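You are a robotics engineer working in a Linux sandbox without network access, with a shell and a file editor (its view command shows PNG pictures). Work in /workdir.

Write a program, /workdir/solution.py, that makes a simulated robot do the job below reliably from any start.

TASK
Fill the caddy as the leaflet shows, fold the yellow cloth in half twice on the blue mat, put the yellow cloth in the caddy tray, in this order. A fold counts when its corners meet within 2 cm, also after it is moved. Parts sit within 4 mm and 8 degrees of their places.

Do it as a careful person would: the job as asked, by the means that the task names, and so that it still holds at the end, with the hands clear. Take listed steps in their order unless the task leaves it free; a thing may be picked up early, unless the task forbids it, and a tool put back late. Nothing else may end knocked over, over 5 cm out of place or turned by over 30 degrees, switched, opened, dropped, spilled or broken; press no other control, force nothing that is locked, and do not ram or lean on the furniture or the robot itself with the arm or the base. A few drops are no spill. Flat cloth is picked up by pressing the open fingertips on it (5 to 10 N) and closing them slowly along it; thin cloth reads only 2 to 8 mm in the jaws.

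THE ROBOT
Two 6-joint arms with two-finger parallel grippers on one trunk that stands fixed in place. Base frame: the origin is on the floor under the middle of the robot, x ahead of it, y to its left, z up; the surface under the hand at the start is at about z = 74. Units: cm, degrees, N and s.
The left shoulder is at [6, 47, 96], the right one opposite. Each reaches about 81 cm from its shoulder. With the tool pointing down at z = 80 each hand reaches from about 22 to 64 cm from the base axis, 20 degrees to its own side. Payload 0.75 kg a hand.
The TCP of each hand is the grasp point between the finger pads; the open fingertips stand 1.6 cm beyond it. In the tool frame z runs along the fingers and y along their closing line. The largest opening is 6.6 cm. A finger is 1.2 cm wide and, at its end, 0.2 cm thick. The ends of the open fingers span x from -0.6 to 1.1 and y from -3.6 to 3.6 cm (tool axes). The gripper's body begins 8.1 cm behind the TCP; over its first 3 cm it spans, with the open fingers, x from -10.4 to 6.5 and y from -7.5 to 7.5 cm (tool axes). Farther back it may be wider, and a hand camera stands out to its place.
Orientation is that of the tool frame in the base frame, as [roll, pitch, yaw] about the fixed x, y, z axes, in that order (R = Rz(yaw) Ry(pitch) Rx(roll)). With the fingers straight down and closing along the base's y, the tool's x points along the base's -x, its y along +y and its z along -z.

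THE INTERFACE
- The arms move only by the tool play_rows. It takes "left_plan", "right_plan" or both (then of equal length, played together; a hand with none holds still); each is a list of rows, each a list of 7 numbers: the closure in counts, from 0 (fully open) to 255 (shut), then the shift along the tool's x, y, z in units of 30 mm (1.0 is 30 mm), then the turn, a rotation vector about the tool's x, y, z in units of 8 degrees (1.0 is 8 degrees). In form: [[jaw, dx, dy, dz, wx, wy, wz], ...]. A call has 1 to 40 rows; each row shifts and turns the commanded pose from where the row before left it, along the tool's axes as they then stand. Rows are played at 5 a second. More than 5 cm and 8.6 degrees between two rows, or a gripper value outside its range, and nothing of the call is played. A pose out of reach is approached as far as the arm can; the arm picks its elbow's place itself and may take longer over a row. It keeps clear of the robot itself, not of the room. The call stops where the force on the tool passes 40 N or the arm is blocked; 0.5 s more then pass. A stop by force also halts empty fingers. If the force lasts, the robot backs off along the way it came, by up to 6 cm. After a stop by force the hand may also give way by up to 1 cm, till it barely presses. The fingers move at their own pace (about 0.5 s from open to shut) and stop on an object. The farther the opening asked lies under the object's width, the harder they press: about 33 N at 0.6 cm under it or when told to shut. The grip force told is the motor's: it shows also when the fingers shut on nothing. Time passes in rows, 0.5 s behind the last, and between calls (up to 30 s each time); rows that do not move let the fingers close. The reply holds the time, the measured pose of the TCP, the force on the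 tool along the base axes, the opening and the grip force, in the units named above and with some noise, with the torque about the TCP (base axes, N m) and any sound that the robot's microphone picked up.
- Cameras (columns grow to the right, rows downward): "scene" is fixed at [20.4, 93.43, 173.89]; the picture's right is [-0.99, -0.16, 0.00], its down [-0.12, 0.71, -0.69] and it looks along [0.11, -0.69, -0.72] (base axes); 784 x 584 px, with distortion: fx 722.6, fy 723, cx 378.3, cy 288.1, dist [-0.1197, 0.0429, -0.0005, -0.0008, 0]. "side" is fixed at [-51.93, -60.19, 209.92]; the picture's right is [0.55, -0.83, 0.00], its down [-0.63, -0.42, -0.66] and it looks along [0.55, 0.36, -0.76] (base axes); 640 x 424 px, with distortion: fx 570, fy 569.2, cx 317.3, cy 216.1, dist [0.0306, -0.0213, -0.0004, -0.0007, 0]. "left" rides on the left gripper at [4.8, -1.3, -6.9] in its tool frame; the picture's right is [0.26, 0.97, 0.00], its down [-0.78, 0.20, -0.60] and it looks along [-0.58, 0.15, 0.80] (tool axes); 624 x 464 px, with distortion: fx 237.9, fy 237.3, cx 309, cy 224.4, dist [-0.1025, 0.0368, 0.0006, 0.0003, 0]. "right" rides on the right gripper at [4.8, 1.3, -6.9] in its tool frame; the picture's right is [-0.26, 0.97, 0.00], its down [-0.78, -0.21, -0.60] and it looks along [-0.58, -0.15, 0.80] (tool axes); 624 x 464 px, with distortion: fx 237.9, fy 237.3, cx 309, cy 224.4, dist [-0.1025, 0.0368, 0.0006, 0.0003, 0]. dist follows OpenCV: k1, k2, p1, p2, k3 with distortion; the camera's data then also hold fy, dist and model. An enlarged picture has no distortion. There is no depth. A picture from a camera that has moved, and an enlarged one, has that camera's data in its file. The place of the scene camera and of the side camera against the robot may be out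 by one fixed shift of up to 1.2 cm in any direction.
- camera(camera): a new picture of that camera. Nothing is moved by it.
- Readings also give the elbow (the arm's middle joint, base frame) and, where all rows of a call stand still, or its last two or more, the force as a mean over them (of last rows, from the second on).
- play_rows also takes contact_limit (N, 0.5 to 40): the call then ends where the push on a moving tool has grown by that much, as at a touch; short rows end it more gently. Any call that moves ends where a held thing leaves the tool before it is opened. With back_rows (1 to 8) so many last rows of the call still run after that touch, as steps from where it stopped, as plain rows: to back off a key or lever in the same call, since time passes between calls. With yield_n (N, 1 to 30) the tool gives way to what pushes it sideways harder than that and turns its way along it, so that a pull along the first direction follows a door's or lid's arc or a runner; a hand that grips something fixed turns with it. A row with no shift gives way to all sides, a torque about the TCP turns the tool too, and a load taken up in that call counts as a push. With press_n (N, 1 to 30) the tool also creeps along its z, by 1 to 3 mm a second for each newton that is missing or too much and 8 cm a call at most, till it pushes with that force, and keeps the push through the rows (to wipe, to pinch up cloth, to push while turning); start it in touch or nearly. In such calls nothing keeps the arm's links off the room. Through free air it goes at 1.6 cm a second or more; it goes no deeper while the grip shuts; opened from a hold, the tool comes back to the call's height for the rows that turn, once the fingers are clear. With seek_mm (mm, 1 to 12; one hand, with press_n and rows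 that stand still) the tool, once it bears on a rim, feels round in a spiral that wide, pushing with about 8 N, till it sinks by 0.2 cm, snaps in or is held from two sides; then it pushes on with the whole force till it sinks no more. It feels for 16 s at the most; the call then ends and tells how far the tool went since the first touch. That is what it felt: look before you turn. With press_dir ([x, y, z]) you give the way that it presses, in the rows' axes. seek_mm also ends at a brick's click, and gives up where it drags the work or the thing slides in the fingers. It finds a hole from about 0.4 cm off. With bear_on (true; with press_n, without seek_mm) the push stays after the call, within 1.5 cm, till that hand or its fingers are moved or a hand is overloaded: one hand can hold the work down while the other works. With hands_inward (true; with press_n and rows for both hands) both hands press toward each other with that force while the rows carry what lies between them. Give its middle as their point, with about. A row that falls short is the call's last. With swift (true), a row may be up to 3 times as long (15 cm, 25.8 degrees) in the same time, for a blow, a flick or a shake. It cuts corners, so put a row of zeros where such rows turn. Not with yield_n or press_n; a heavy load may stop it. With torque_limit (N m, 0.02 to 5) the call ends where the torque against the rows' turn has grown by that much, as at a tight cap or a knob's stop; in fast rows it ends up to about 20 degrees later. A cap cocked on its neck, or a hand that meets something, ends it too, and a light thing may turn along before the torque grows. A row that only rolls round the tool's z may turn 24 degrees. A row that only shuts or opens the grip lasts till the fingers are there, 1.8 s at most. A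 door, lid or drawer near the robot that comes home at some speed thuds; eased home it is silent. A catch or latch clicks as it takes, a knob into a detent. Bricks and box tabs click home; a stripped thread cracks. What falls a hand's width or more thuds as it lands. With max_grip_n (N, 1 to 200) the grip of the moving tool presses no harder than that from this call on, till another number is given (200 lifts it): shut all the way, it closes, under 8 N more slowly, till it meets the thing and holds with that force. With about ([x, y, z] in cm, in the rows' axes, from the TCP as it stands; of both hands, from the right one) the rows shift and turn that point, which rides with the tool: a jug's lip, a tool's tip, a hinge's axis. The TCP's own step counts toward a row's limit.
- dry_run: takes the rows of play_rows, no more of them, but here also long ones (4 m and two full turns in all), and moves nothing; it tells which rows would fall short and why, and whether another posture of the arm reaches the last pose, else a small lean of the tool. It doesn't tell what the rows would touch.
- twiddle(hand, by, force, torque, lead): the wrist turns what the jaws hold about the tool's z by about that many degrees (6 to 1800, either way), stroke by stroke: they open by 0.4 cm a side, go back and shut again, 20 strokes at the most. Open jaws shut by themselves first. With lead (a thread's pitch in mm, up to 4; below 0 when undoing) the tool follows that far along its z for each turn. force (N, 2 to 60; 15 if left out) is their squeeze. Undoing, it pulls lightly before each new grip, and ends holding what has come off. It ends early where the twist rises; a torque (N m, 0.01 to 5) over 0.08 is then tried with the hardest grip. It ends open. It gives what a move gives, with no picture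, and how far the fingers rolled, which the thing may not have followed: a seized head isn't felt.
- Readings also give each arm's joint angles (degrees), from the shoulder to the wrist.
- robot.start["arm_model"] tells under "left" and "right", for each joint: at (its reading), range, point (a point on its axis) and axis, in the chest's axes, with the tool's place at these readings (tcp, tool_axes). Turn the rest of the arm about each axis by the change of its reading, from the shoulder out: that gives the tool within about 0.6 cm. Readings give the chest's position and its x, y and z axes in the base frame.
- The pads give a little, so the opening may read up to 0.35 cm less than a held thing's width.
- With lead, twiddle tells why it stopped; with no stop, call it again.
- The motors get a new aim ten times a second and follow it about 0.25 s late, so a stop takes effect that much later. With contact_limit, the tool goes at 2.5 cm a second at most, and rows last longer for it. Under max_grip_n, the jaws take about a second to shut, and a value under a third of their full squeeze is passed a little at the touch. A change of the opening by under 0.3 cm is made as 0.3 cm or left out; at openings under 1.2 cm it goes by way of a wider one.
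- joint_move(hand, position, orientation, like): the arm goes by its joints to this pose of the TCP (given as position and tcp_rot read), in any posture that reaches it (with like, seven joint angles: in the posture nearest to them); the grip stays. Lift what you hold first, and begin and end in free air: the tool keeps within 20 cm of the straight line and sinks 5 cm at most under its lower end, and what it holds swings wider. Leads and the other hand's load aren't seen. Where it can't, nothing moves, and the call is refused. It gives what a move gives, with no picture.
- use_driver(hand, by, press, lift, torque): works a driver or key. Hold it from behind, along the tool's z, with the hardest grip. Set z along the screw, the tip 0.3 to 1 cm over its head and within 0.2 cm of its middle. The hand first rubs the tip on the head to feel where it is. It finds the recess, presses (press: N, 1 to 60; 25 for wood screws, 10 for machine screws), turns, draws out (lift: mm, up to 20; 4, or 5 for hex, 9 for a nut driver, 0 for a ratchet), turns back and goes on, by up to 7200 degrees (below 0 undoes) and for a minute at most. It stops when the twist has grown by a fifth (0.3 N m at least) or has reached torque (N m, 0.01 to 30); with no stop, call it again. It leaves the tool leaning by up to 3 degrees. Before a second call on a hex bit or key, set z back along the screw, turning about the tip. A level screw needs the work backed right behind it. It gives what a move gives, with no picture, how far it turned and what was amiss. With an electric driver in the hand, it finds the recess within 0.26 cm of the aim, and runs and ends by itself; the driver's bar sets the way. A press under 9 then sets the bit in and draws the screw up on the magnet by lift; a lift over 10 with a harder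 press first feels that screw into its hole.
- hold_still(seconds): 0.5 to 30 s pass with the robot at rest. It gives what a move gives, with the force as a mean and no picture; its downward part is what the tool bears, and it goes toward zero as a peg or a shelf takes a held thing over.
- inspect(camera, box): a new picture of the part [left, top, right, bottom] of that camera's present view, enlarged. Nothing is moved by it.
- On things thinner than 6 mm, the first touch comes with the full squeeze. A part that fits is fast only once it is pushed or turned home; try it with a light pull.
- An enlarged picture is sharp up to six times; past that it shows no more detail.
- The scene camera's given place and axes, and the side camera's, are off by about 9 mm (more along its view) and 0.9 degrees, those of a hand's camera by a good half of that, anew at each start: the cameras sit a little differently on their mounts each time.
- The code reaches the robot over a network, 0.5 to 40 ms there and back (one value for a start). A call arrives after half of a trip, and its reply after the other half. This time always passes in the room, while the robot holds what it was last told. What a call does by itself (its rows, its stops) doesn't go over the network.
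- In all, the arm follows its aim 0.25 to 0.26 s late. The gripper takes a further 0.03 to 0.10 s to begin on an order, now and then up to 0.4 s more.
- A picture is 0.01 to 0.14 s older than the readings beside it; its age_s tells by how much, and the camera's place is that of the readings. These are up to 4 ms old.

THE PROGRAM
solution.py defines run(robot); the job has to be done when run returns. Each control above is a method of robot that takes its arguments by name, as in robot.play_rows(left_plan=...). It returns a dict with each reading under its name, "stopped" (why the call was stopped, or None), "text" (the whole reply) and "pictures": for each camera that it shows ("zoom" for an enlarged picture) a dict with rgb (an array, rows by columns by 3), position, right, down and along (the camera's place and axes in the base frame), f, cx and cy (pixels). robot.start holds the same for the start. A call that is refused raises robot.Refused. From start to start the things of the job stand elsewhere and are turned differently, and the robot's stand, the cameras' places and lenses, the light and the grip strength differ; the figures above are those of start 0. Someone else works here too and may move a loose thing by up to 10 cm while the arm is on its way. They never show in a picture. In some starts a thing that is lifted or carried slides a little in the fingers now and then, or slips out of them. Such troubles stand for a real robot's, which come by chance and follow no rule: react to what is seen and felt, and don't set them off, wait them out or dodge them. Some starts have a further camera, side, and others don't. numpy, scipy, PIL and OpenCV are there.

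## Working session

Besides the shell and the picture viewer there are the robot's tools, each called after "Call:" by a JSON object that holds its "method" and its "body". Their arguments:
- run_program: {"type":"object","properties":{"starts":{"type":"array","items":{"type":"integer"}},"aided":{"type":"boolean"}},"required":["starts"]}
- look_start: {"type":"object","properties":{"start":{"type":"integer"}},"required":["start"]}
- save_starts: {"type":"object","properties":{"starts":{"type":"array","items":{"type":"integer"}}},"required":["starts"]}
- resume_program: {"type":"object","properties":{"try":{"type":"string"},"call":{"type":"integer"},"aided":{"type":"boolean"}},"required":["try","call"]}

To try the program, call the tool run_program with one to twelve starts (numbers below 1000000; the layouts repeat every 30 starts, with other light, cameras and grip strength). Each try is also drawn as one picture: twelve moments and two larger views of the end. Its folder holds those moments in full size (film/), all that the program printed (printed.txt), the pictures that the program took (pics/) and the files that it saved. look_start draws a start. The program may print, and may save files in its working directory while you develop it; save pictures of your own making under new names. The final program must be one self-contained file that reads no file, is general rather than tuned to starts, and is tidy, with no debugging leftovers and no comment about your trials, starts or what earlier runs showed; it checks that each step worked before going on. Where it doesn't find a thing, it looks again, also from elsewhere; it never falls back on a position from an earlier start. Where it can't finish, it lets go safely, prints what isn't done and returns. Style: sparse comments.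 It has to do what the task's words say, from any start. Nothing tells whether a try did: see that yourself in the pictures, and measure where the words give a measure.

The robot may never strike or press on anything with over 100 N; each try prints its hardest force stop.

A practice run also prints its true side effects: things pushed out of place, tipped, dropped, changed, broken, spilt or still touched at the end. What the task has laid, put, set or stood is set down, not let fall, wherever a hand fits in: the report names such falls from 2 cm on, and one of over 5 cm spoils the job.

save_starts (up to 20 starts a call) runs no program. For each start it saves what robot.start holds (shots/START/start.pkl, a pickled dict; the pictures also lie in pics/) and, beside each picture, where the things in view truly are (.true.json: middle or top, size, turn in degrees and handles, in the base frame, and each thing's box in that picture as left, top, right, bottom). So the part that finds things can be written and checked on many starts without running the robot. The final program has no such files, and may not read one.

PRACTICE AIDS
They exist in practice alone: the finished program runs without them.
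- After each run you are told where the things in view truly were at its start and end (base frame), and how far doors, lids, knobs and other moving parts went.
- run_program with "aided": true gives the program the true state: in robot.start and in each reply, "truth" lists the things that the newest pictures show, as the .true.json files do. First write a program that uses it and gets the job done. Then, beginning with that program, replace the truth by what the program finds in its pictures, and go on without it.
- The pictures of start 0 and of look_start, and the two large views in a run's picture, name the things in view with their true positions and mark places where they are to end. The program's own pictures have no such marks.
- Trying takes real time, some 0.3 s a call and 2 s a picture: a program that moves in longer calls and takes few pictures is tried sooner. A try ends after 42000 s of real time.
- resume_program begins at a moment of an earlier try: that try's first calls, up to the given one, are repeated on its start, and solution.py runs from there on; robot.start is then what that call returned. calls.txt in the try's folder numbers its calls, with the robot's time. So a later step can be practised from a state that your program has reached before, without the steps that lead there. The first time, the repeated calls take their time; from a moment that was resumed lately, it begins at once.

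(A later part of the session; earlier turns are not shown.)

Call:
{"method": "run_program", "body": {"starts": [130,131,132,133,134,135,139,140,141,147,148,149], "aided": true}}

```text
start 130: the program ran to its end; ended at 1370 s after 803 calls; force stops 0; side effects: none; picture: runs/135_start130/film.png
truly, at the start (base frame, cm): air duster middle [32.0, -1.0, 79.9], turned 91.0 degrees; putty pot middle [30.3, -7.3, 76.8], turned 85.0 degrees; screen spray middle [40.0, -17.0, 79.3], turned 101.0 degrees; swab tube middle [28.5, 12.6, 78.0], turned -93.0 degrees; keyboard brush middle [30.7, -14.5, 77.8], turned -66.0 degrees; yellow cloth middle [52.1, 38.7, 76.1], its own corners [[42.6, 37.7, 75.1], [47.2, 35.4, 74.3], [62.0, 35.4, 74.4], [53.4, 51.5, 74.3]], 23% lying open; blue mat top [48.2, 34.4, 74.2], turned -94.0 degrees; caddy tray top [47.9, -0.7, 74.4], turned -94.0 degrees; caddy middle [50.9, -0.9, 75.5], turned -94.0 degrees
truly, at the end (base frame, cm): air duster middle [59.7, 1.9, 80.3], turned 118.0 degrees; putty pot middle [59.4, -3.4, 77.2], turned -4.0 degrees; screen spray middle [59.1, -8.2, 79.7], turned 137.0 degrees; swab tube middle [58.9, -12.5, 78.4], turned -122.0 degrees; keyboard brush middle [58.8, -16.3, 78.2], turned -55.0 degrees; yellow cloth middle [46.1, -6.3, 74.9], its own corners [[42.8, 3.2, 74.7], [42.9, 2.9, 74.9], [42.8, 2.6, 75.6], [42.5, 3.1, 74.6]], 25% lying open; blue mat top [48.2, 34.4, 74.2], turned -94.0 degrees; caddy tray top [45.8, -6.0, 74.4], turned -93.0 degrees; caddy middle [48.8, -6.2, 75.5], turned -93.0 degrees; blue staff t-shirt middle [43.3, -61.2, 76.4], its own corners (two of the hem, then the upper outer ends) [[41.4, -38.2, 74.2], [48.4, -56.0, 74.1],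 [50.3, -76.3, 74.1], [51.0, -46.0, 74.8]], the middle of its top edge [51.7, -75.4, 74.2], 25% lying open; leaflet middle [81.5, 22.1, 87.3], turned -100.0 degrees
truly, parts that move: white spares box right front ear turns from 90 (shut) to 0 (open) degrees: -0 at the start, -0 to -0 on the way, -0 at the end; white spares box right side turns from 90 (shut) to 0 (open) degrees: 0 at the start, 0 to 0 on the way, 0 at the end; white spares box inner wall turns from 90 (shut) to 0 (open) degrees: 0 at the start, 0 to 0 on the way, 0 at the end; white spares box wall top turns from 90 (shut) to 0 (open) degrees: -0 at the start, -0 to -0 on the way, -0 at the end; white spares box front wall turns from 90 (shut) to 0 (open) degrees: -0 at the start, -0 to -0 on the way, -0 at the end; white spares box right back ear turns from 90 (shut) to 0 (open) degrees: 0 at the start, 0 to 0 on the way, 0 at the end; white spares box right lid wing turns from 90 (shut) to 0 (open) degrees: 0 at the start, 0 to 0 on the way, 0 at the end
t 1369.6 3052

start 131: the program ran to its end; ended at 1185 s after 710 calls; force stops 0; side effects: screen cloth on the floor; picture: runs/135_start131/film.png
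truly, at the start (base frame, cm): air duster middle [38.8, -24.4, 79.9], turned 76.0 degrees; putty pot middle [39.4, -8.6, 76.8], turned -136.0 degrees; screen spray middle [41.1, -0.7, 79.3], turned -78.0 degrees; swab tube middle [35.9, 2.3, 78.0], turned -124.0 degrees; keyboard brush middle [37.3, -17.9, 77.8], turned -148.0 degrees; yellow cloth middle [63.8, 25.8, 75.9], its own corners [[53.5, 27.2, 74.7], [58.4, 25.2, 74.4], [64.2, 15.4, 74.3], [68.6, 38.9, 74.4]], 29% lying open; blue mat top [56.0, 25.0, 74.2], turned -95.0 degrees; caddy tray top [54.7, -10.0, 74.4], turned -95.0 degrees
truly, at the end (base frame, cm): air duster middle [65.5, -5.1, 80.3], turned 34.0 degrees; putty pot middle [64.9, -10.4, 77.2], turned -101.0 degrees; screen spray middle [64.3, -15.2, 79.7], turned -136.0 degrees; swab tube middle [63.7, -19.6, 78.4], turned -128.0 degrees; keyboard brush middle [63.3, -23.3, 78.2], turned -68.0 degrees; yellow cloth middle [40.0, 25.4, 0.9], its own corners [[48.0, 15.4, 2.1], [46.8, 28.4, 0.1], [50.9, 23.6, 0.1], [23.5, 25.3, 1.5]], 39% lying open; blue mat top [56.0, 25.0, 74.2], turned -95.0 degrees; caddy tray top [51.1, -12.1, 74.4], turned -97.0 degrees; caddy middle [54.1, -12.4, 75.5], turned -97.0 degrees
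truly, parts that move: white spares box right front ear turns from 90 (shut) to 0 (open) degrees: -0 at the start, -0 to -0 on the way, -0 at the end; white spares box right side turns from 90 (shut) to 0 (open) degrees: 0 at the start, 0 to 0 on the way, 0 at the end; white spares box right back ear turns from 90 (shut) to 0 (open) degrees: 0 at the start, 0 to 0 on the way, 0 at the end; white spares box right lid wing turns from 90 (shut) to 0 (open) degrees: 0 at the start, 0 to 0 on the way, 0 at the end; white spares box inner wall turns from 90 (shut) to 0 (open) degrees: 0 at the start, 0 to 0 on the way, 0 at the end; white spares box front wall turns from 90 (shut) to 0 (open) degrees: -0 at the start, -0 to -0 on the way, -0 at the end; white spares box wall top turns from 90 (shut) to 0 (open) degrees: -0 at the start, -0 to -0 on the way, -0 at the end
t 1184.7 2680

start 132: the program ran to its end; ended at 1295 s after 740 calls; force stops 0; side effects: none; picture: runs/135_start132/film.png
truly, at the start (base frame, cm): air duster middle [40.7, -8.3, 79.9], turned -96.0 degrees; putty pot middle [39.6, -19.7, 76.8], turned -145.0 degrees; screen spray middle [46.5, -19.8, 79.3], turned -94.0 degrees; swab tube middle [37.3, -2.0, 78.0], turned -70.0 degrees; keyboard brush middle [49.3, -29.1, 77.8], turned 115.0 degrees; yellow cloth middle [55.2, 19.9, 76.4], its own corners [[45.2, 19.6, 75.2], [50.9, 16.1, 74.3], [63.8, 16.0, 74.4], [54.2, 28.5, 74.3]], 22% lying open; blue mat top [48.9, 23.2, 74.2], turned -77.0 degrees; caddy tray top [58.9, -10.4, 74.4], turned -77.0 degrees; caddy middle [61.8, -9.8, 75.5], turned -77.0 degrees
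truly, at the end (base frame, cm): air duster middle [55.0, -15.8, 80.3], turned -135.0 degrees; putty pot middle [39.6, -19.7, 76.8], turned -145.0 degrees; screen spray middle [45.8, -20.0, 79.3], turned -95.0 degrees; swab tube middle [37.3, -2.0, 78.1], turned -70.0 degrees; keyboard brush middle [49.3, -29.1, 77.8], turned 115.0 degrees; yellow cloth middle [46.2, 31.3, 75.9], its own corners [[39.0, 27.8, 74.3], [46.4, 27.3, 75.4], [31.7, 35.3, 74.3], [48.2, 35.3, 74.7]], 27% lying open; blue mat top [48.9, 23.2, 74.2], turned -77.0 degrees; caddy tray top [56.3, -12.0, 74.4], turned -77.0 degrees; fan carton middle [35.9, 54.5, 75.2], turned -70.0 degrees; paste carton middle [47.5, 57.8, 75.1], turned 7.0 degrees; white spares box right front ear middle [29.4, 61.9, 74.1], turned to -0.0 degrees (shut 90.0, open 0.0); white spares box right side middle [38.9, 64.2, 74.1], turned to 0.0 degrees (shut 90.0, open 0.0); white spares box right back ear middle [48.2, 66.4, 74.1], turned to 0.0 degrees (shut 90.0, open 0.0); caddy middle [59.2, -11.4, 75.5], turned -77.0 degrees; white spares box front wall middle [26.8, 74.0, 74.1], turned to -0.0 degrees (shut 90.0, open 0.0); white spares box wall top middle [24.4, 73.4, 74.1], turned to -0.0 degrees (shut 90.0, open 0.0)
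truly, parts that move: white spares box right front ear turns from 90 (shut) to 0 (open) degrees: -0 at the start, -0 to -0 on the way, -0 at the end; white spares box right side turns from 90 (shut) to 0 (open) degrees: 0 at the start, 0 to 0 on the way, 0 at the end; white spares box right back ear turns from 90 (shut) to 0 (open) degrees: 0 at the start, 0 to 0 on the way, 0 at the end; white spares box right lid wing turns from 90 (shut) to 0 (open) degrees: 0 at the start, 0 to 0 on the way, 0 at the end; white spares box wall top turns from 90 (shut) to 0 (open) degrees: -0 at the start, -0 to -0 on the way, -0 at the end; white spares box inner wall turns from 90 (shut) to 0 (open) degrees: 0 at the start, 0 to 0 on the way, 0 at the end; white spares box front wall turns from 90 (shut) to 0 (open) degrees: -0 at the start, -0 to -0 on the way, -0 at the end; white spares box back wall turns from 90 (shut) to 0 (open) degrees: -0 at the start, -0 to -0 on the way, -0 at the end
Traceback (most recent call last):
  File "solution.py", line 2162, in run
    try: Filling(table).fill()
         ~~~~~~~~~~~~~~~~~~~^^
  File "solution.py", line 1188, in fill
    raise Trouble(f"the {item.name} is not in its well")
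<run_path>.Trouble: the air duster is not in its well

t 1294.8 3194

start 133: the program ran to its end; ended at 1805 s after 1025 calls; force stops 0; side effects: none; picture: runs/135_start133/film.png
truly, at the start (base frame, cm): air duster middle [31.7, -14.7, 79.9], turned -84.0 degrees; putty pot middle [32.6, -31.0, 76.8], turned -88.0 degrees; screen spray middle [40.3, -36.9, 79.3], turned -111.0 degrees; swab tube middle [24.0, -6.7, 78.0], turned 34.0 degrees; keyboard brush middle [33.7, -25.5, 77.8], turned -45.0 degrees; yellow cloth middle [41.1, 19.3, 76.0], its own corners [[30.6, 17.9, 75.0], [35.1, 17.9, 74.3], [48.8, 14.7, 74.3], [41.2, 24.6, 76.3]], 27% lying open; blue mat top [40.6, 14.6, 74.2], turned -80.0 degrees; caddy tray top [48.5, -19.5, 74.4], turned -80.0 degrees; caddy middle [51.4, -19.0, 75.5], turned -80.0 degrees
truly, at the end (base frame, cm): air duster middle [59.4, -10.1, 80.3], turned -101.0 degrees; putty pot middle [60.2, -15.4, 77.2], turned -90.0 degrees; screen spray middle [60.8, -20.2, 79.7], turned -61.0 degrees; swab tube middle [61.3, -24.6, 78.4], turned -51.0 degrees; keyboard brush middle [62.0, -28.3, 78.2], turned 16.0 degrees; yellow cloth middle [47.6, -21.4, 75.2], its own corners [[41.2, -12.8, 74.7], [42.2, -13.1, 75.1], [41.6, -14.4, 75.3], [40.7, -14.4, 74.5]], 25% lying open; blue mat top [40.6, 14.6, 74.2], turned -80.0 degrees; caddy tray top [47.3, -20.6, 74.4], turned -82.0 degrees; caddy middle [50.2, -20.2, 75.5], turned -82.0 degrees; white spares box right side middle [33.2, 56.2, 74.1], turned to 0.0 degrees (shut 90.0, open 0.0); white spares box right back ear middle [42.6, 57.8, 74.1], turned to 0.0 degrees (shut 90.0, open 0.0); white spares box middle [31.2, 68.3, 74.1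], turned -80.0 degrees; white spares box front wall middle [21.7, 66.7, 74.1], turned to -0.0 degrees (shut 90.0, open 0.0); white spares box wall top middle [19.3, 66.3, 74.1], turned to -0.0 degrees (shut 90.0, open 0.0); white spares box inner wall middle [16.9, 65.9, 74.1], turned to 0.0 degrees (shut 90.0, open 0.0); white spares box back wall middle [40.6, 69.9, 74.1], turned to -0.0 degrees (shut 90.0, open 0.0)
truly, parts that move: white spares box right front ear turns from 90 (shut) to 0 (open) degrees: -0 at the start, -0 to -0 on the way, -0 at the end; white spares box right side turns from 90 (shut) to 0 (open) degrees: 0 at the start, 0 to 0 on the way, 0 at the end; white spares box front wall turns from 90 (shut) to 0 (open) degrees: -0 at the start, -0 to -0 on the way, -0 at the end; white spares box wall top turns from 90 (shut) to 0 (open) degrees: -0 at the start, -0 to -0 on the way, -0 at the end; white spares box inner wall turns from 90 (shut) to 0 (open) degrees: 0 at the start, 0 to 0 on the way, 0 at the end; white spares box back wall turns from 90 (shut) to 0 (open) degrees: -0 at the start, -0 to -0 on the way, -0 at the end; white spares box right lid wing turns from 90 (shut) to 0 (open) degrees: 0 at the start, 0 to 0 on the way, 0 at the end; white spares box right back ear turns from 90 (shut) to 0 (open) degrees: 0 at the start, 0 to 0 on the way, 0 at the end
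t 1804.9 4110

start 134: the program ran to its end; ended at 1118 s after 669 calls; force stops 6, the hardest at 40 N; side effects: none; picture: runs/135_start134/film.png
truly, at the start (base frame, cm): air duster middle [30.4, -9.6, 79.9], turned -81.0 degrees; putty pot middle [26.7, -3.1, 76.8], turned -28.0 degrees; screen spray middle [29.3, -28.3, 79.3], turned -131.0 degrees; swab tube middle [27.0, -22.2, 78.0], turned -55.0 degrees; keyboard brush middle [32.9, -21.9, 77.8], turned 143.0 degrees; yellow cloth middle [37.7, 17.7, 76.0], its own corners [[26.6, 17.3, 74.7], [31.1, 14.5, 74.3], [45.2, 9.0, 74.4], [41.8, 31.8, 74.4]], 32% lying open; blue mat top [38.1, 21.5, 74.2], turned -79.0 degrees; caddy tray top [46.7, -12.5, 74.4], turned -79.0 degrees; caddy middle [49.6, -12.0, 75.5], turned -79.0 degrees
truly, at the end (base frame, cm): air duster middle [56.5, -3.0, 80.3], turned -78.0 degrees; putty pot middle [57.4, -8.3, 77.2], turned -70.0 degrees; screen spray middle [58.2, -13.1, 79.7], turned -137.0 degrees; swab tube middle [59.0, -17.3, 78.4], turned -24.0 degrees; keyboard brush middle [59.5, -21.1, 78.2], turned -155.0 degrees; yellow cloth middle [45.3, -14.8, 75.2], its own corners [[40.6, -5.1, 74.6], [40.2, -7.1, 74.5], [39.8, -7.4, 74.5], [40.4, -6.5, 75.4]], 24% lying open; blue mat top [38.1, 21.5, 74.2], turned -79.0 degrees; caddy tray top [44.7, -13.9, 74.4], turned -80.0 degrees; caddy middle [47.7, -13.4, 75.5], turned -80.0 degrees
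truly, parts that move: white spares box right front ear turns from 90 (shut) to 0 (open) degrees: -0 at the start, -0 to -0 on the way, -0 at the end; white spares box right side turns from 90 (shut) to 0 (open) degrees: 0 at the start, 0 to 0 on the way, 0 at the end; white spares box right lid wing turns from 90 (shut) to 0 (open) degrees: 0 at the start, 0 to 0 on the way, 0 at the end; white spares box right back ear turns from 90 (shut) to 0 (open) degrees: 0 at the start, 0 to 0 on the way, 0 at the end; white spares box front wall turns from 90 (shut) to 0 (open) degrees: -0 at the start, -0 to -0 on the way, -0 at the end; white spares box wall top turns from 90 (shut) to 0 (open) degrees: -0 at the start, -0 to -0 on the way, -0 at the end; white spares box inner wall turns from 90 (shut) to 0 (open) degrees: 0 at the start, 0 to 0 on the way, 0 at the end
t 1117.9 2640

start 135: the program ran to its end; ended at 968 s after 634 calls; force stops 1, the hardest at 42 N; side effects: none; picture: runs/135_start135/film.png
truly, at the start (base frame, cm): air duster middle [27.4, -11.4, 79.9], turned 114.0 degrees; putty pot middle [27.3, -27.3, 76.8], turned 153.0 degrees; screen spray middle [22.8, -4.1, 79.3], turned 54.0 degrees; swab tube middle [30.2, -3.7, 78.0], turned -72.0 degrees; keyboard brush middle [30.9, -16.8, 77.8], turned 174.0 degrees; yellow cloth middle [46.3, 21.8, 76.1], its own corners [[36.4, 28.1, 75.2], [40.5, 21.7, 74.3], [50.5, 10.7, 74.3], [53.1, 32.8, 74.4]], 31% lying open; blue mat top [41.8, 21.2, 74.2], turned -85.0 degrees; caddy tray top [46.7, -13.5, 74.4], turned -85.0 degrees; caddy middle [49.7, -13.2, 75.5], turned -85.0 degrees
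truly, at the end (base frame, cm): air duster middle [59.0, -5.3, 80.3], turned 61.0 degrees; putty pot middle [59.2, -10.6, 77.2], turned 91.0 degrees; screen spray middle [59.4, -15.5, 79.7], turned -67.0 degrees; swab tube middle [59.5, -19.9, 78.4], turned -70.0 degrees; keyboard brush middle [59.6, -23.6, 78.2], turned -145.0 degrees; yellow cloth middle [41.2, 19.6, 75.3], its own corners [[54.0, 10.4, 74.3], [40.1, 20.1, 77.1], [31.3, 13.2, 74.6], [50.6, 22.8, 74.3]], 41% lying open; blue mat top [41.8, 21.2, 74.2], turned -85.0 degrees; caddy tray top [45.9, -14.4, 74.4], turned -88.0 degrees; caddy middle [48.9, -14.3, 75.5], turned -88.0 degrees; leaflet middle [76.6, 1.2, 87.3], turned -82.0 degrees; fan carton middle [33.5, 54.2, 75.2], turned -78.0 degrees; paste carton middle [45.4, 55.7, 75.1], turned -1.0 degrees
truly, parts that move: white spares box right front ear turns from 90 (shut) to 0 (open) degrees: -0 at the start, -0 to -0 on the way, -0 at the end; white spares box right side turns from 90 (shut) to 0 (open) degrees: 0 at the start, 0 to 0 on the way, 0 at the end; white spares box right lid wing turns from 90 (shut) to 0 (open) degrees: 0 at the start, 0 to 0 on the way, 0 at the end; white spares box right back ear turns from 90 (shut) to 0 (open) degrees: 0 at the start, 0 to 0 on the way, 0 at the end; white spares box wall top turns from 90 (shut) to 0 (open) degrees: -0 at the start, -0 to -0 on the way, -0 at the end; white spares box inner wall turns from 90 (shut) to 0 (open) degrees: 0 at the start, 0 to 0 on the way, 0 at the end; white spares box front wall turns from 90 (shut) to 0 (open) degrees: -0 at the start, -0 to -0 on the way, -0 at the end
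t 968.0 2144

start 139: the program ran to its end; ended at 1006 s after 601 calls; force stops 0; side effects: none; picture: runs/135_start139/film.png
truly, at the start (base frame, cm): air duster middle [46.7, -25.0, 79.9], turned 103.0 degrees; putty pot middle [41.8, -10.4, 76.8], turned 51.0 degrees; screen spray middle [43.7, -31.7, 79.3], turned 7.0 degrees; swab tube middle [35.2, -10.0, 78.0], turned 130.0 degrees; keyboard brush middle [57.4, -30.9, 77.8], turned -156.0 degrees; yellow cloth middle [56.0, 23.4, 76.4], its own corners [[46.8, 25.6, 75.9], [49.8, 22.4, 74.5], [61.0, 13.8, 74.3], [55.2, 33.3, 74.3]], 23% lying open; blue mat top [49.1, 19.9, 74.2], turned -77.0 degrees; caddy tray top [58.8, -13.8, 74.4], turned -77.0 degrees; caddy middle [61.7, -13.1, 75.5], turned -77.0 degrees
truly, at the end (base frame, cm): air duster middle [56.5, -18.5, 80.3], turned 106.0 degrees; putty pot middle [41.8, -10.4, 76.8], turned 51.0 degrees; screen spray middle [43.7, -31.7, 79.3], turned 7.0 degrees; swab tube middle [35.6, -11.0, 75.3], turned 66.0 degrees; keyboard brush middle [57.4, -30.9, 77.8], turned -156.0 degrees; yellow cloth middle [41.7, 19.1, 75.9], its own corners [[33.0, 22.8, 76.1], [49.5, 9.4, 76.4], [35.1, 22.6, 76.1], [35.9, 22.0, 74.3]], 20% lying open; blue mat top [49.1, 19.9, 74.2], turned -77.0 degrees; caddy tray top [57.1, -14.8, 74.4], turned -77.0 degrees; fan carton middle [36.4, 51.4, 75.2], turned -70.0 degrees; paste carton middle [48.0, 54.5, 75.1], turned 7.0 degrees; caddy middle [60.0, -14.1, 75.5], turned -77.0 degrees; white spares box right front ear middle [30.0, 58.9, 74.1], turned to -0.0 degrees (shut 90.0, open 0.0); white spares box right side middle [39.5, 61.0, 74.1], turned to 0.0 degrees (shut 90.0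, open 0.0)
truly, parts that move: white spares box right front ear turns from 90 (shut) to 0 (open) degrees: -0 at the start, -0 to -0 on the way, -0 at the end; white spares box right side turns from 90 (shut) to 0 (open) degrees: 0 at the start, 0 to 0 on the way, 0 at the end; white spares box right lid wing turns from 90 (shut) to 0 (open) degrees: 0 at the start, 0 to 0 on the way, 0 at the end; white spares box right back ear turns from 90 (shut) to 0 (open) degrees: 0 at the start, 0 to 0 on the way, 0 at the end; white spares box wall top turns from 90 (shut) to 0 (open) degrees: -0 at the start, -0 to -0 on the way, -0 at the end; white spares box front wall turns from 90 (shut) to 0 (open) degrees: -0 at the start, -0 to -0 on the way, -0 at the end; white spares box inner wall turns from 90 (shut) to 0 (open) degrees: 0 at the start, 0 to 0 on the way, 0 at the end; white spares box back wall turns from 90 (shut) to 0 (open) degrees: -0 at the start, -0 to -0 on the way, -0 at the end
Traceback (most recent call last):
  File "solution.py", line 2162, in run
    try: Filling(table).fill()
         ~~~~~~~~~~~~~~~~~~~^^
  File "solution.py", line 1188, in fill
    raise Trouble(f"the {item.name} is not in its well")
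<run_path>.Trouble: the air duster is not in its well

t 1006.4 2347

start 140: the program ran to its end; ended at 977 s after 596 calls; force stops 0; side effects: none; picture: runs/135_start140/film.png
truly, at the start (base frame, cm): air duster middle [35.7, -24.6, 79.9], turned -168.0 degrees; putty pot middle [32.3, -34.0, 76.8], turned 2.0 degrees; screen spray middle [33.6, -47.2, 79.3], turned -149.0 degrees; swab tube middle [34.5, -18.5, 78.0], turned 20.0 degrees; keyboard brush middle [31.7, -42.0, 77.8], turned -128.0 degrees; yellow cloth middle [49.1, 0.5, 76.3], its own corners [[39.1, -1.0, 74.9], [44.5, -3.0, 74.3], [57.3, -6.6, 74.3], [45.6, 6.9, 75.6]], 22% lying open; blue mat top [46.2, 3.7, 74.2], turned -86.0 degrees; caddy tray top [50.5, -31.1, 74.4], turned -86.0 degrees; caddy middle [53.5, -30.9, 75.5], turned -86.0 degrees; fan carton middle [38.5, 36.8, 75.2], turned -79.0 degrees
truly, at the end (base frame, cm): air duster middle [63.1, -23.2, 80.3], turned 158.0 degrees; putty pot middle [63.2, -28.5, 77.2], turned 72.0 degrees; screen spray middle [63.5, -33.4, 79.7], turned -36.0 degrees; swab tube middle [63.6, -37.6, 78.4], turned 64.0 degrees; keyboard brush middle [63.7, -41.4, 78.2], turned -15.0 degrees; yellow cloth middle [41.5, -3.2, 75.1], its own corners [[27.1, 2.2, 74.1], [48.5, -15.7, 75.7], [28.8, -7.9, 75.8], [44.0, -4.0, 74.3]], 38% lying open; caddy tray top [50.0, -32.3, 74.4], turned -88.0 degrees; white spares box right front ear middle [33.3, 45.1, 74.1], turned to -0.0 degrees (shut 90.0, open 0.0); caddy middle [53.0, -32.1, 75.5], turned -88.0 degrees; white spares box front wall middle [32.7, 57.4, 74.1], turned to -0.0 degrees (shut 90.0, open 0.0); fan carton middle [38.5, 36.8, 75.2], turned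 -79.0 degrees; white spares box right side middle [43.0, 45.8, 74.1], turned to 0.0 degrees (shut 90.0, open 0.0); white spares box middle [42.2, 58.0, 74.1], turned -86.0 degrees; paste carton middle [50.4, 38.0, 75.1], turned -2.0 degrees; white spares box right back ear middle [52.5, 46.4, 74.1], turned to 0.0 degrees (shut 90.0, open 0.0); white spares box back wall middle [51.8, 58.7, 74.1], turned to -0.0 degrees (shut 90.0, open 0.0)
truly, parts that move: white spares box right front ear turns from 90 (shut) to 0 (open) degrees: -0 at the start, -0 to -0 on the way, -0 at the end; white spares box right side turns from 90 (shut) to 0 (open) degrees: 0 at the start, 0 to 0 on the way, 0 at the end; white spares box right back ear turns from 90 (shut) to 0 (open) degrees: 0 at the start, 0 to 0 on the way, 0 at the end; white spares box right lid wing turns from 90 (shut) to 0 (open) degrees: 0 at the start, 0 to 0 on the way, 0 at the end; white spares box front wall turns from 90 (shut) to 0 (open) degrees: -0 at the start, -0 to -0 on the way, -0 at the end; white spares box inner wall turns from 90 (shut) to 0 (open) degrees: 0 at the start, 0 to 0 on the way, 0 at the end; white spares box back wall turns from 90 (shut) to 0 (open) degrees: -0 at the start, -0 to -0 on the way, -0 at the end; white spares box wall top turns from 90 (shut) to 0 (open) degrees: -0 at the start, -0 to -0 on the way, -0 at the end
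t 976.7 2171

start 141: the program ran to its end; ended at 1036 s after 629 calls; force stops 0; side effects: none; picture: runs/135_start141/film.png
truly, at the start (base frame, cm): air duster middle [29.9, -1.8, 79.9], turned 139.0 degrees; putty pot middle [30.7, -13.2, 76.8], turned -93.0 degrees; screen spray middle [38.4, -19.9, 79.3], turned -66.0 degrees; swab tube middle [30.4, -19.0, 78.0], turned 112.0 degrees; keyboard brush middle [26.1, -8.2, 77.8], turned 67.0 degrees; yellow cloth middle [39.9, 32.0, 76.0], its own corners [[29.0, 28.3, 74.8], [35.2, 28.1, 74.3], [47.2, 24.7, 74.3], [39.9, 38.9, 77.2]], 29% lying open; blue mat top [42.4, 31.0, 74.2], turned -87.0 degrees; caddy tray top [46.4, -3.8, 74.4], turned -87.0 degrees; caddy middle [49.4, -3.7, 75.5], turned -87.0 degrees
truly, at the end (base frame, cm): air duster middle [58.1, 1.3, 80.3], turned 168.0 degrees; putty pot middle [58.4, -4.0, 77.2], turned -99.0 degrees; screen spray middle [58.7, -8.9, 79.7], turned -88.0 degrees; swab tube middle [58.9, -13.2, 78.4], turned 129.0 degrees; keyboard brush middle [59.1, -17.0, 78.2], turned 30.0 degrees; yellow cloth middle [39.1, 21.1, 75.4], its own corners [[26.8, 27.4, 75.7], [37.5, 23.5, 74.6], [29.3, 11.1, 74.3], [38.9, 28.6, 74.3]], 34% lying open; blue mat top [42.4, 31.0, 74.2], turned -87.0 degrees; caddy tray top [45.2, -7.9, 74.4], turned -88.0 degrees; caddy middle [48.1, -7.8, 75.5], turned -88.0 degrees; fan carton middle [35.0, 64.1, 75.2], turned -80.0 degrees; blue staff t-shirt middle [49.1, -64.5, 76.4], its own corners (two of the hem, then the upper outer ends) [[44.5, -41.9, 74.2], [53.6, -58.7, 74.1], [57.9, -78.7, 74.1], [54.9, -48.4, 74.8]], the middle of its top edge [59.2, -77.6, 74.2], 25% lying open
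truly, parts that move: white spares box right front ear turns from 90 (shut) to 0 (open) degrees: -0 at the start, -0 to -0 on the way, -0 at the end; white spares box right side turns from 90 (shut) to 0 (open) degrees: 0 at the start, 0 to 0 on the way, 0 at the end; white spares box right lid wing turns from 90 (shut) to 0 (open) degrees: 0 at the start, 0 to 0 on the way, 0 at the end; white spares box right back ear turns from 90 (shut) to 0 (open) degrees: 0 at the start, 0 to 0 on the way, 0 at the end; white spares box front wall turns from 90 (shut) to 0 (open) degrees: -0 at the start, -0 to -0 on the way, -0 at the end; white spares box wall top turns from 90 (shut) to 0 (open) degrees: -0 at the start, -0 to -0 on the way, -0 at the end; white spares box inner wall turns from 90 (shut) to 0 (open) degrees: 0 at the start, 0 to 0 on the way, 0 at the end
t 1035.8 2399

start 147: the program ran to its end; ended at 1184 s after 697 calls; force stops 0; side effects: none; picture: runs/135_start147/film.png
truly, at the start (base frame, cm): air duster middle [28.7, -7.4, 79.9], turned -64.0 degrees; putty pot middle [30.0, -22.9, 76.8], turned -79.0 degrees; screen spray middle [36.3, -25.4, 79.3], turned 92.0 degrees; swab tube middle [25.5, 2.2, 78.0], turned 42.0 degrees; keyboard brush middle [44.2, -25.1, 77.8], turned 70.0 degrees; yellow cloth middle [41.8, 22.5, 76.1], its own corners [[31.3, 22.6, 74.8], [35.6, 17.8, 74.4], [47.6, 12.2, 74.3], [47.9, 34.4, 76.9]], 27% lying open; blue mat top [39.4, 25.9, 74.2], turned -82.0 degrees; caddy tray top [46.1, -8.5, 74.4], turned -82.0 degrees; caddy middle [49.0, -8.1, 75.5], turned -82.0 degrees; leaflet middle [74.2, 21.6, 87.3], turned -84.0 degrees
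truly, at the end (base frame, cm): air duster middle [57.3, -0.2, 80.3], turned -39.0 degrees; putty pot middle [57.8, -5.4, 77.2], turned 33.0 degrees; screen spray middle [58.2, -10.4, 79.7], turned 122.0 degrees; swab tube middle [58.6, -14.6, 78.4], turned 9.0 degrees; keyboard brush middle [58.9, -18.3, 78.2], turned 97.0 degrees; yellow cloth middle [45.2, -10.5, 75.1], its own corners [[41.0, -2.5, 75.9], [41.0, -2.3, 76.0], [40.3, -1.5, 74.5], [39.6, -2.4, 74.5]], 25% lying open; blue mat top [39.4, 25.9, 74.2], turned -82.0 degrees; caddy tray top [44.7, -10.0, 74.4], turned -85.0 degrees; caddy middle [47.7, -9.7, 75.5], turned -85.0 degrees; leaflet middle [74.2, 21.6, 87.3], turned -84.0 degrees
truly, parts that move: white spares box right front ear turns from 90 (shut) to 0 (open) degrees: -0 at the start, -0 to -0 on the way, -0 at the end; white spares box right side turns from 90 (shut) to 0 (open) degrees: 0 at the start, 0 to 0 on the way, 0 at the end; white spares box right lid wing turns from 90 (shut) to 0 (open) degrees: 0 at the start, 0 to 0 on the way, 0 at the end; white spares box inner wall turns from 90 (shut) to 0 (open) degrees: 0 at the start, 0 to 0 on the way, 0 at the end; white spares box wall top turns from 90 (shut) to 0 (open) degrees: -0 at the start, -0 to -0 on the way, -0 at the end; white spares box front wall turns from 90 (shut) to 0 (open) degrees: -0 at the start, -0 to -0 on the way, -0 at the end; white spares box right back ear turns from 90 (shut) to 0 (open) degrees: 0 at the start, 0 to 0 on the way, 0 at the end
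t 1183.9 2771

start 148: the program ran to its end; ended at 1441 s after 880 calls; force stops 0; side effects: none; picture: runs/135_start148/film.png
truly, at the start (base frame, cm): air duster middle [40.6, 4.7, 79.9], turned 163.0 degrees; putty pot middle [31.5, -13.9, 76.8], turned 180.0 degrees; screen spray middle [37.8, -17.7, 79.3], turned 122.0 degrees; swab tube middle [35.3, 0.0, 78.0], turned -108.0 degrees; keyboard brush middle [40.1, -6.1, 77.8], turned -96.0 degrees; yellow cloth middle [61.1, 35.5, 76.1], its own corners [[50.3, 36.9, 75.3], [54.7, 33.1, 74.3], [67.8, 27.2, 74.3], [67.8, 46.5, 77.9]], 28% lying open; blue mat top [59.4, 29.1, 74.2], turned -101.0 degrees; caddy tray top [54.7, -5.7, 74.4], turned -101.0 degrees; caddy middle [57.6, -6.2, 75.5], turned -101.0 degrees
truly, at the end (base frame, cm): air duster middle [64.3, -6.0, 80.3], turned 66.0 degrees; putty pot middle [63.6, -11.4, 77.2], turned -91.0 degrees; screen spray middle [62.8, -16.1, 79.7], turned 136.0 degrees; swab tube middle [62.3, -20.4, 78.4], turned -118.0 degrees; keyboard brush middle [61.8, -24.2, 78.2], turned -6.0 degrees; yellow cloth middle [46.9, 10.9, 75.0], its own corners [[33.1, 9.7, 74.2], [54.0, -1.1, 75.3], [33.9, 10.9, 75.4], [50.8, 11.4, 74.3]], 31% lying open; blue mat top [59.4, 29.1, 74.2], turned -101.0 degrees; caddy tray top [49.9, -12.7, 74.4], turned -98.0 degrees; caddy middle [52.8, -13.1, 75.5], turned -98.0 degrees; blue staff t-shirt middle [42.4, -65.1, 76.4], its own corners (two of the hem, then the upper outer ends) [[43.5, -42.1, 74.2], [48.1, -60.6, 74.1], [47.4, -81.0, 74.1], [52.0, -51.0, 74.8]], the middle of its top edge [48.9, -80.3, 74.2], 25% lying open
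truly, parts that move: white spares box right front ear turns from 90 (shut) to 0 (open) degrees: -0 at the start, -0 to -0 on the way, -0 at the end; white spares box right side turns from 90 (shut) to 0 (open) degrees: 0 at the start, 0 to 0 on the way, 0 at the end; white spares box right back ear turns from 90 (shut) to 0 (open) degrees: 0 at the start, 0 to 0 on the way, 0 at the end; white spares box right lid wing turns from 90 (shut) to 0 (open) degrees: 0 at the start, 0 to 0 on the way, 0 at the end; white spares box front wall turns from 90 (shut) to 0 (open) degrees: -0 at the start, -0 to -0 on the way, -0 at the end; white spares box back wall turns from 90 (shut) to 0 (open) degrees: -0 at the start, -0 to -0 on the way, -0 at the end; white spares box inner wall turns from 90 (shut) to 0 (open) degrees: 0 at the start, 0 to 0 on the way, 0 at the end; white spares box wall top turns from 90 (shut) to 0 (open) degrees: -0 at the start, -0 to -0 on the way, -0 at the end
t 1441.3 3157

start 149: the program ran to its end; ended at 1127 s after 693 calls; force stops 0; side effects: none; picture: runs/135_start149/film.png
truly, at the start (base frame, cm): air duster middle [28.9, -9.0, 79.9], turned -76.0 degrees; putty pot middle [31.5, -18.4, 76.8], turned 123.0 degrees; screen spray middle [34.2, -28.0, 79.3], turned -165.0 degrees; swab tube middle [24.1, -13.1, 78.0], turned -136.0 degrees; keyboard brush middle [42.9, -28.9, 77.8], turned -133.0 degrees; yellow cloth middle [41.2, 26.8, 76.4], its own corners [[31.8, 26.5, 74.4], [37.7, 25.1, 74.3], [49.1, 18.6, 74.3], [37.8, 37.9, 74.3]], 20% lying open; blue mat top [35.2, 23.2, 74.2], turned -77.0 degrees; caddy tray top [45.3, -10.4, 74.4], turned -77.0 degrees; caddy middle [48.2, -9.7,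 75.5], turned -77.0 degrees; leaflet middle [73.4, 13.4, 87.3], turned -68.0 degrees
truly, at the end (base frame, cm): air duster middle [54.6, 0.7, 80.3], turned -33.0 degrees; putty pot middle [55.9, -4.3, 77.2], turned 164.0 degrees; screen spray middle [57.1, -9.0, 79.7], turned -134.0 degrees; swab tube middle [58.1, -13.3, 78.4], turned 153.0 degrees; keyboard brush middle [59.1, -16.9, 78.2], turned -77.0 degrees; yellow cloth middle [38.0, 22.3, 75.0], its own corners [[32.7, 29.3, 74.3], [27.1, 25.9, 74.8], [51.9, 23.5, 75.4], [32.6, 21.8, 74.5]], 31% lying open; caddy tray top [43.6, -10.8, 74.4], turned -76.0 degrees; caddy middle [46.5, -10.1, 75.5], turned -76.0 degrees; paste carton middle [33.6, 57.7, 75.1], turned 7.0 degrees; white spares box right side middle [25.0, 64.1, 74.1], turned to 0.0 degrees (shut 90.0, open 0.0)
truly, parts that move: white spares box right front ear turns from 90 (shut) to 0 (open) degrees: -0 at the start, -0 to -0 on the way, -0 at the end; white spares box right side turns from 90 (shut) to 0 (open) degrees: 0 at the start, 0 to 0 on the way, 0 at the end; white spares box back wall turns from 90 (shut) to 0 (open) degrees: -0 at the start, -0 to -0 on the way, -0 at the end; white spares box lid turns from 90 (shut) to 0 (open) degrees: 0 at the start, 0 to 0 on the way, 0 at the end; white spares box right lid wing turns from 90 (shut) to 0 (open) degrees: 0 at the start, 0 to 0 on the way, 0 at the end; white spares box right back ear turns from 90 (shut) to 0 (open) degrees: 0 at the start, 0 to 0 on the way, 0 at the end; white spares box front wall turns from 90 (shut) to 0 (open) degrees: -0 at the start, -0 to -0 on the way, -0 at the end
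t 1126.9 2667
```

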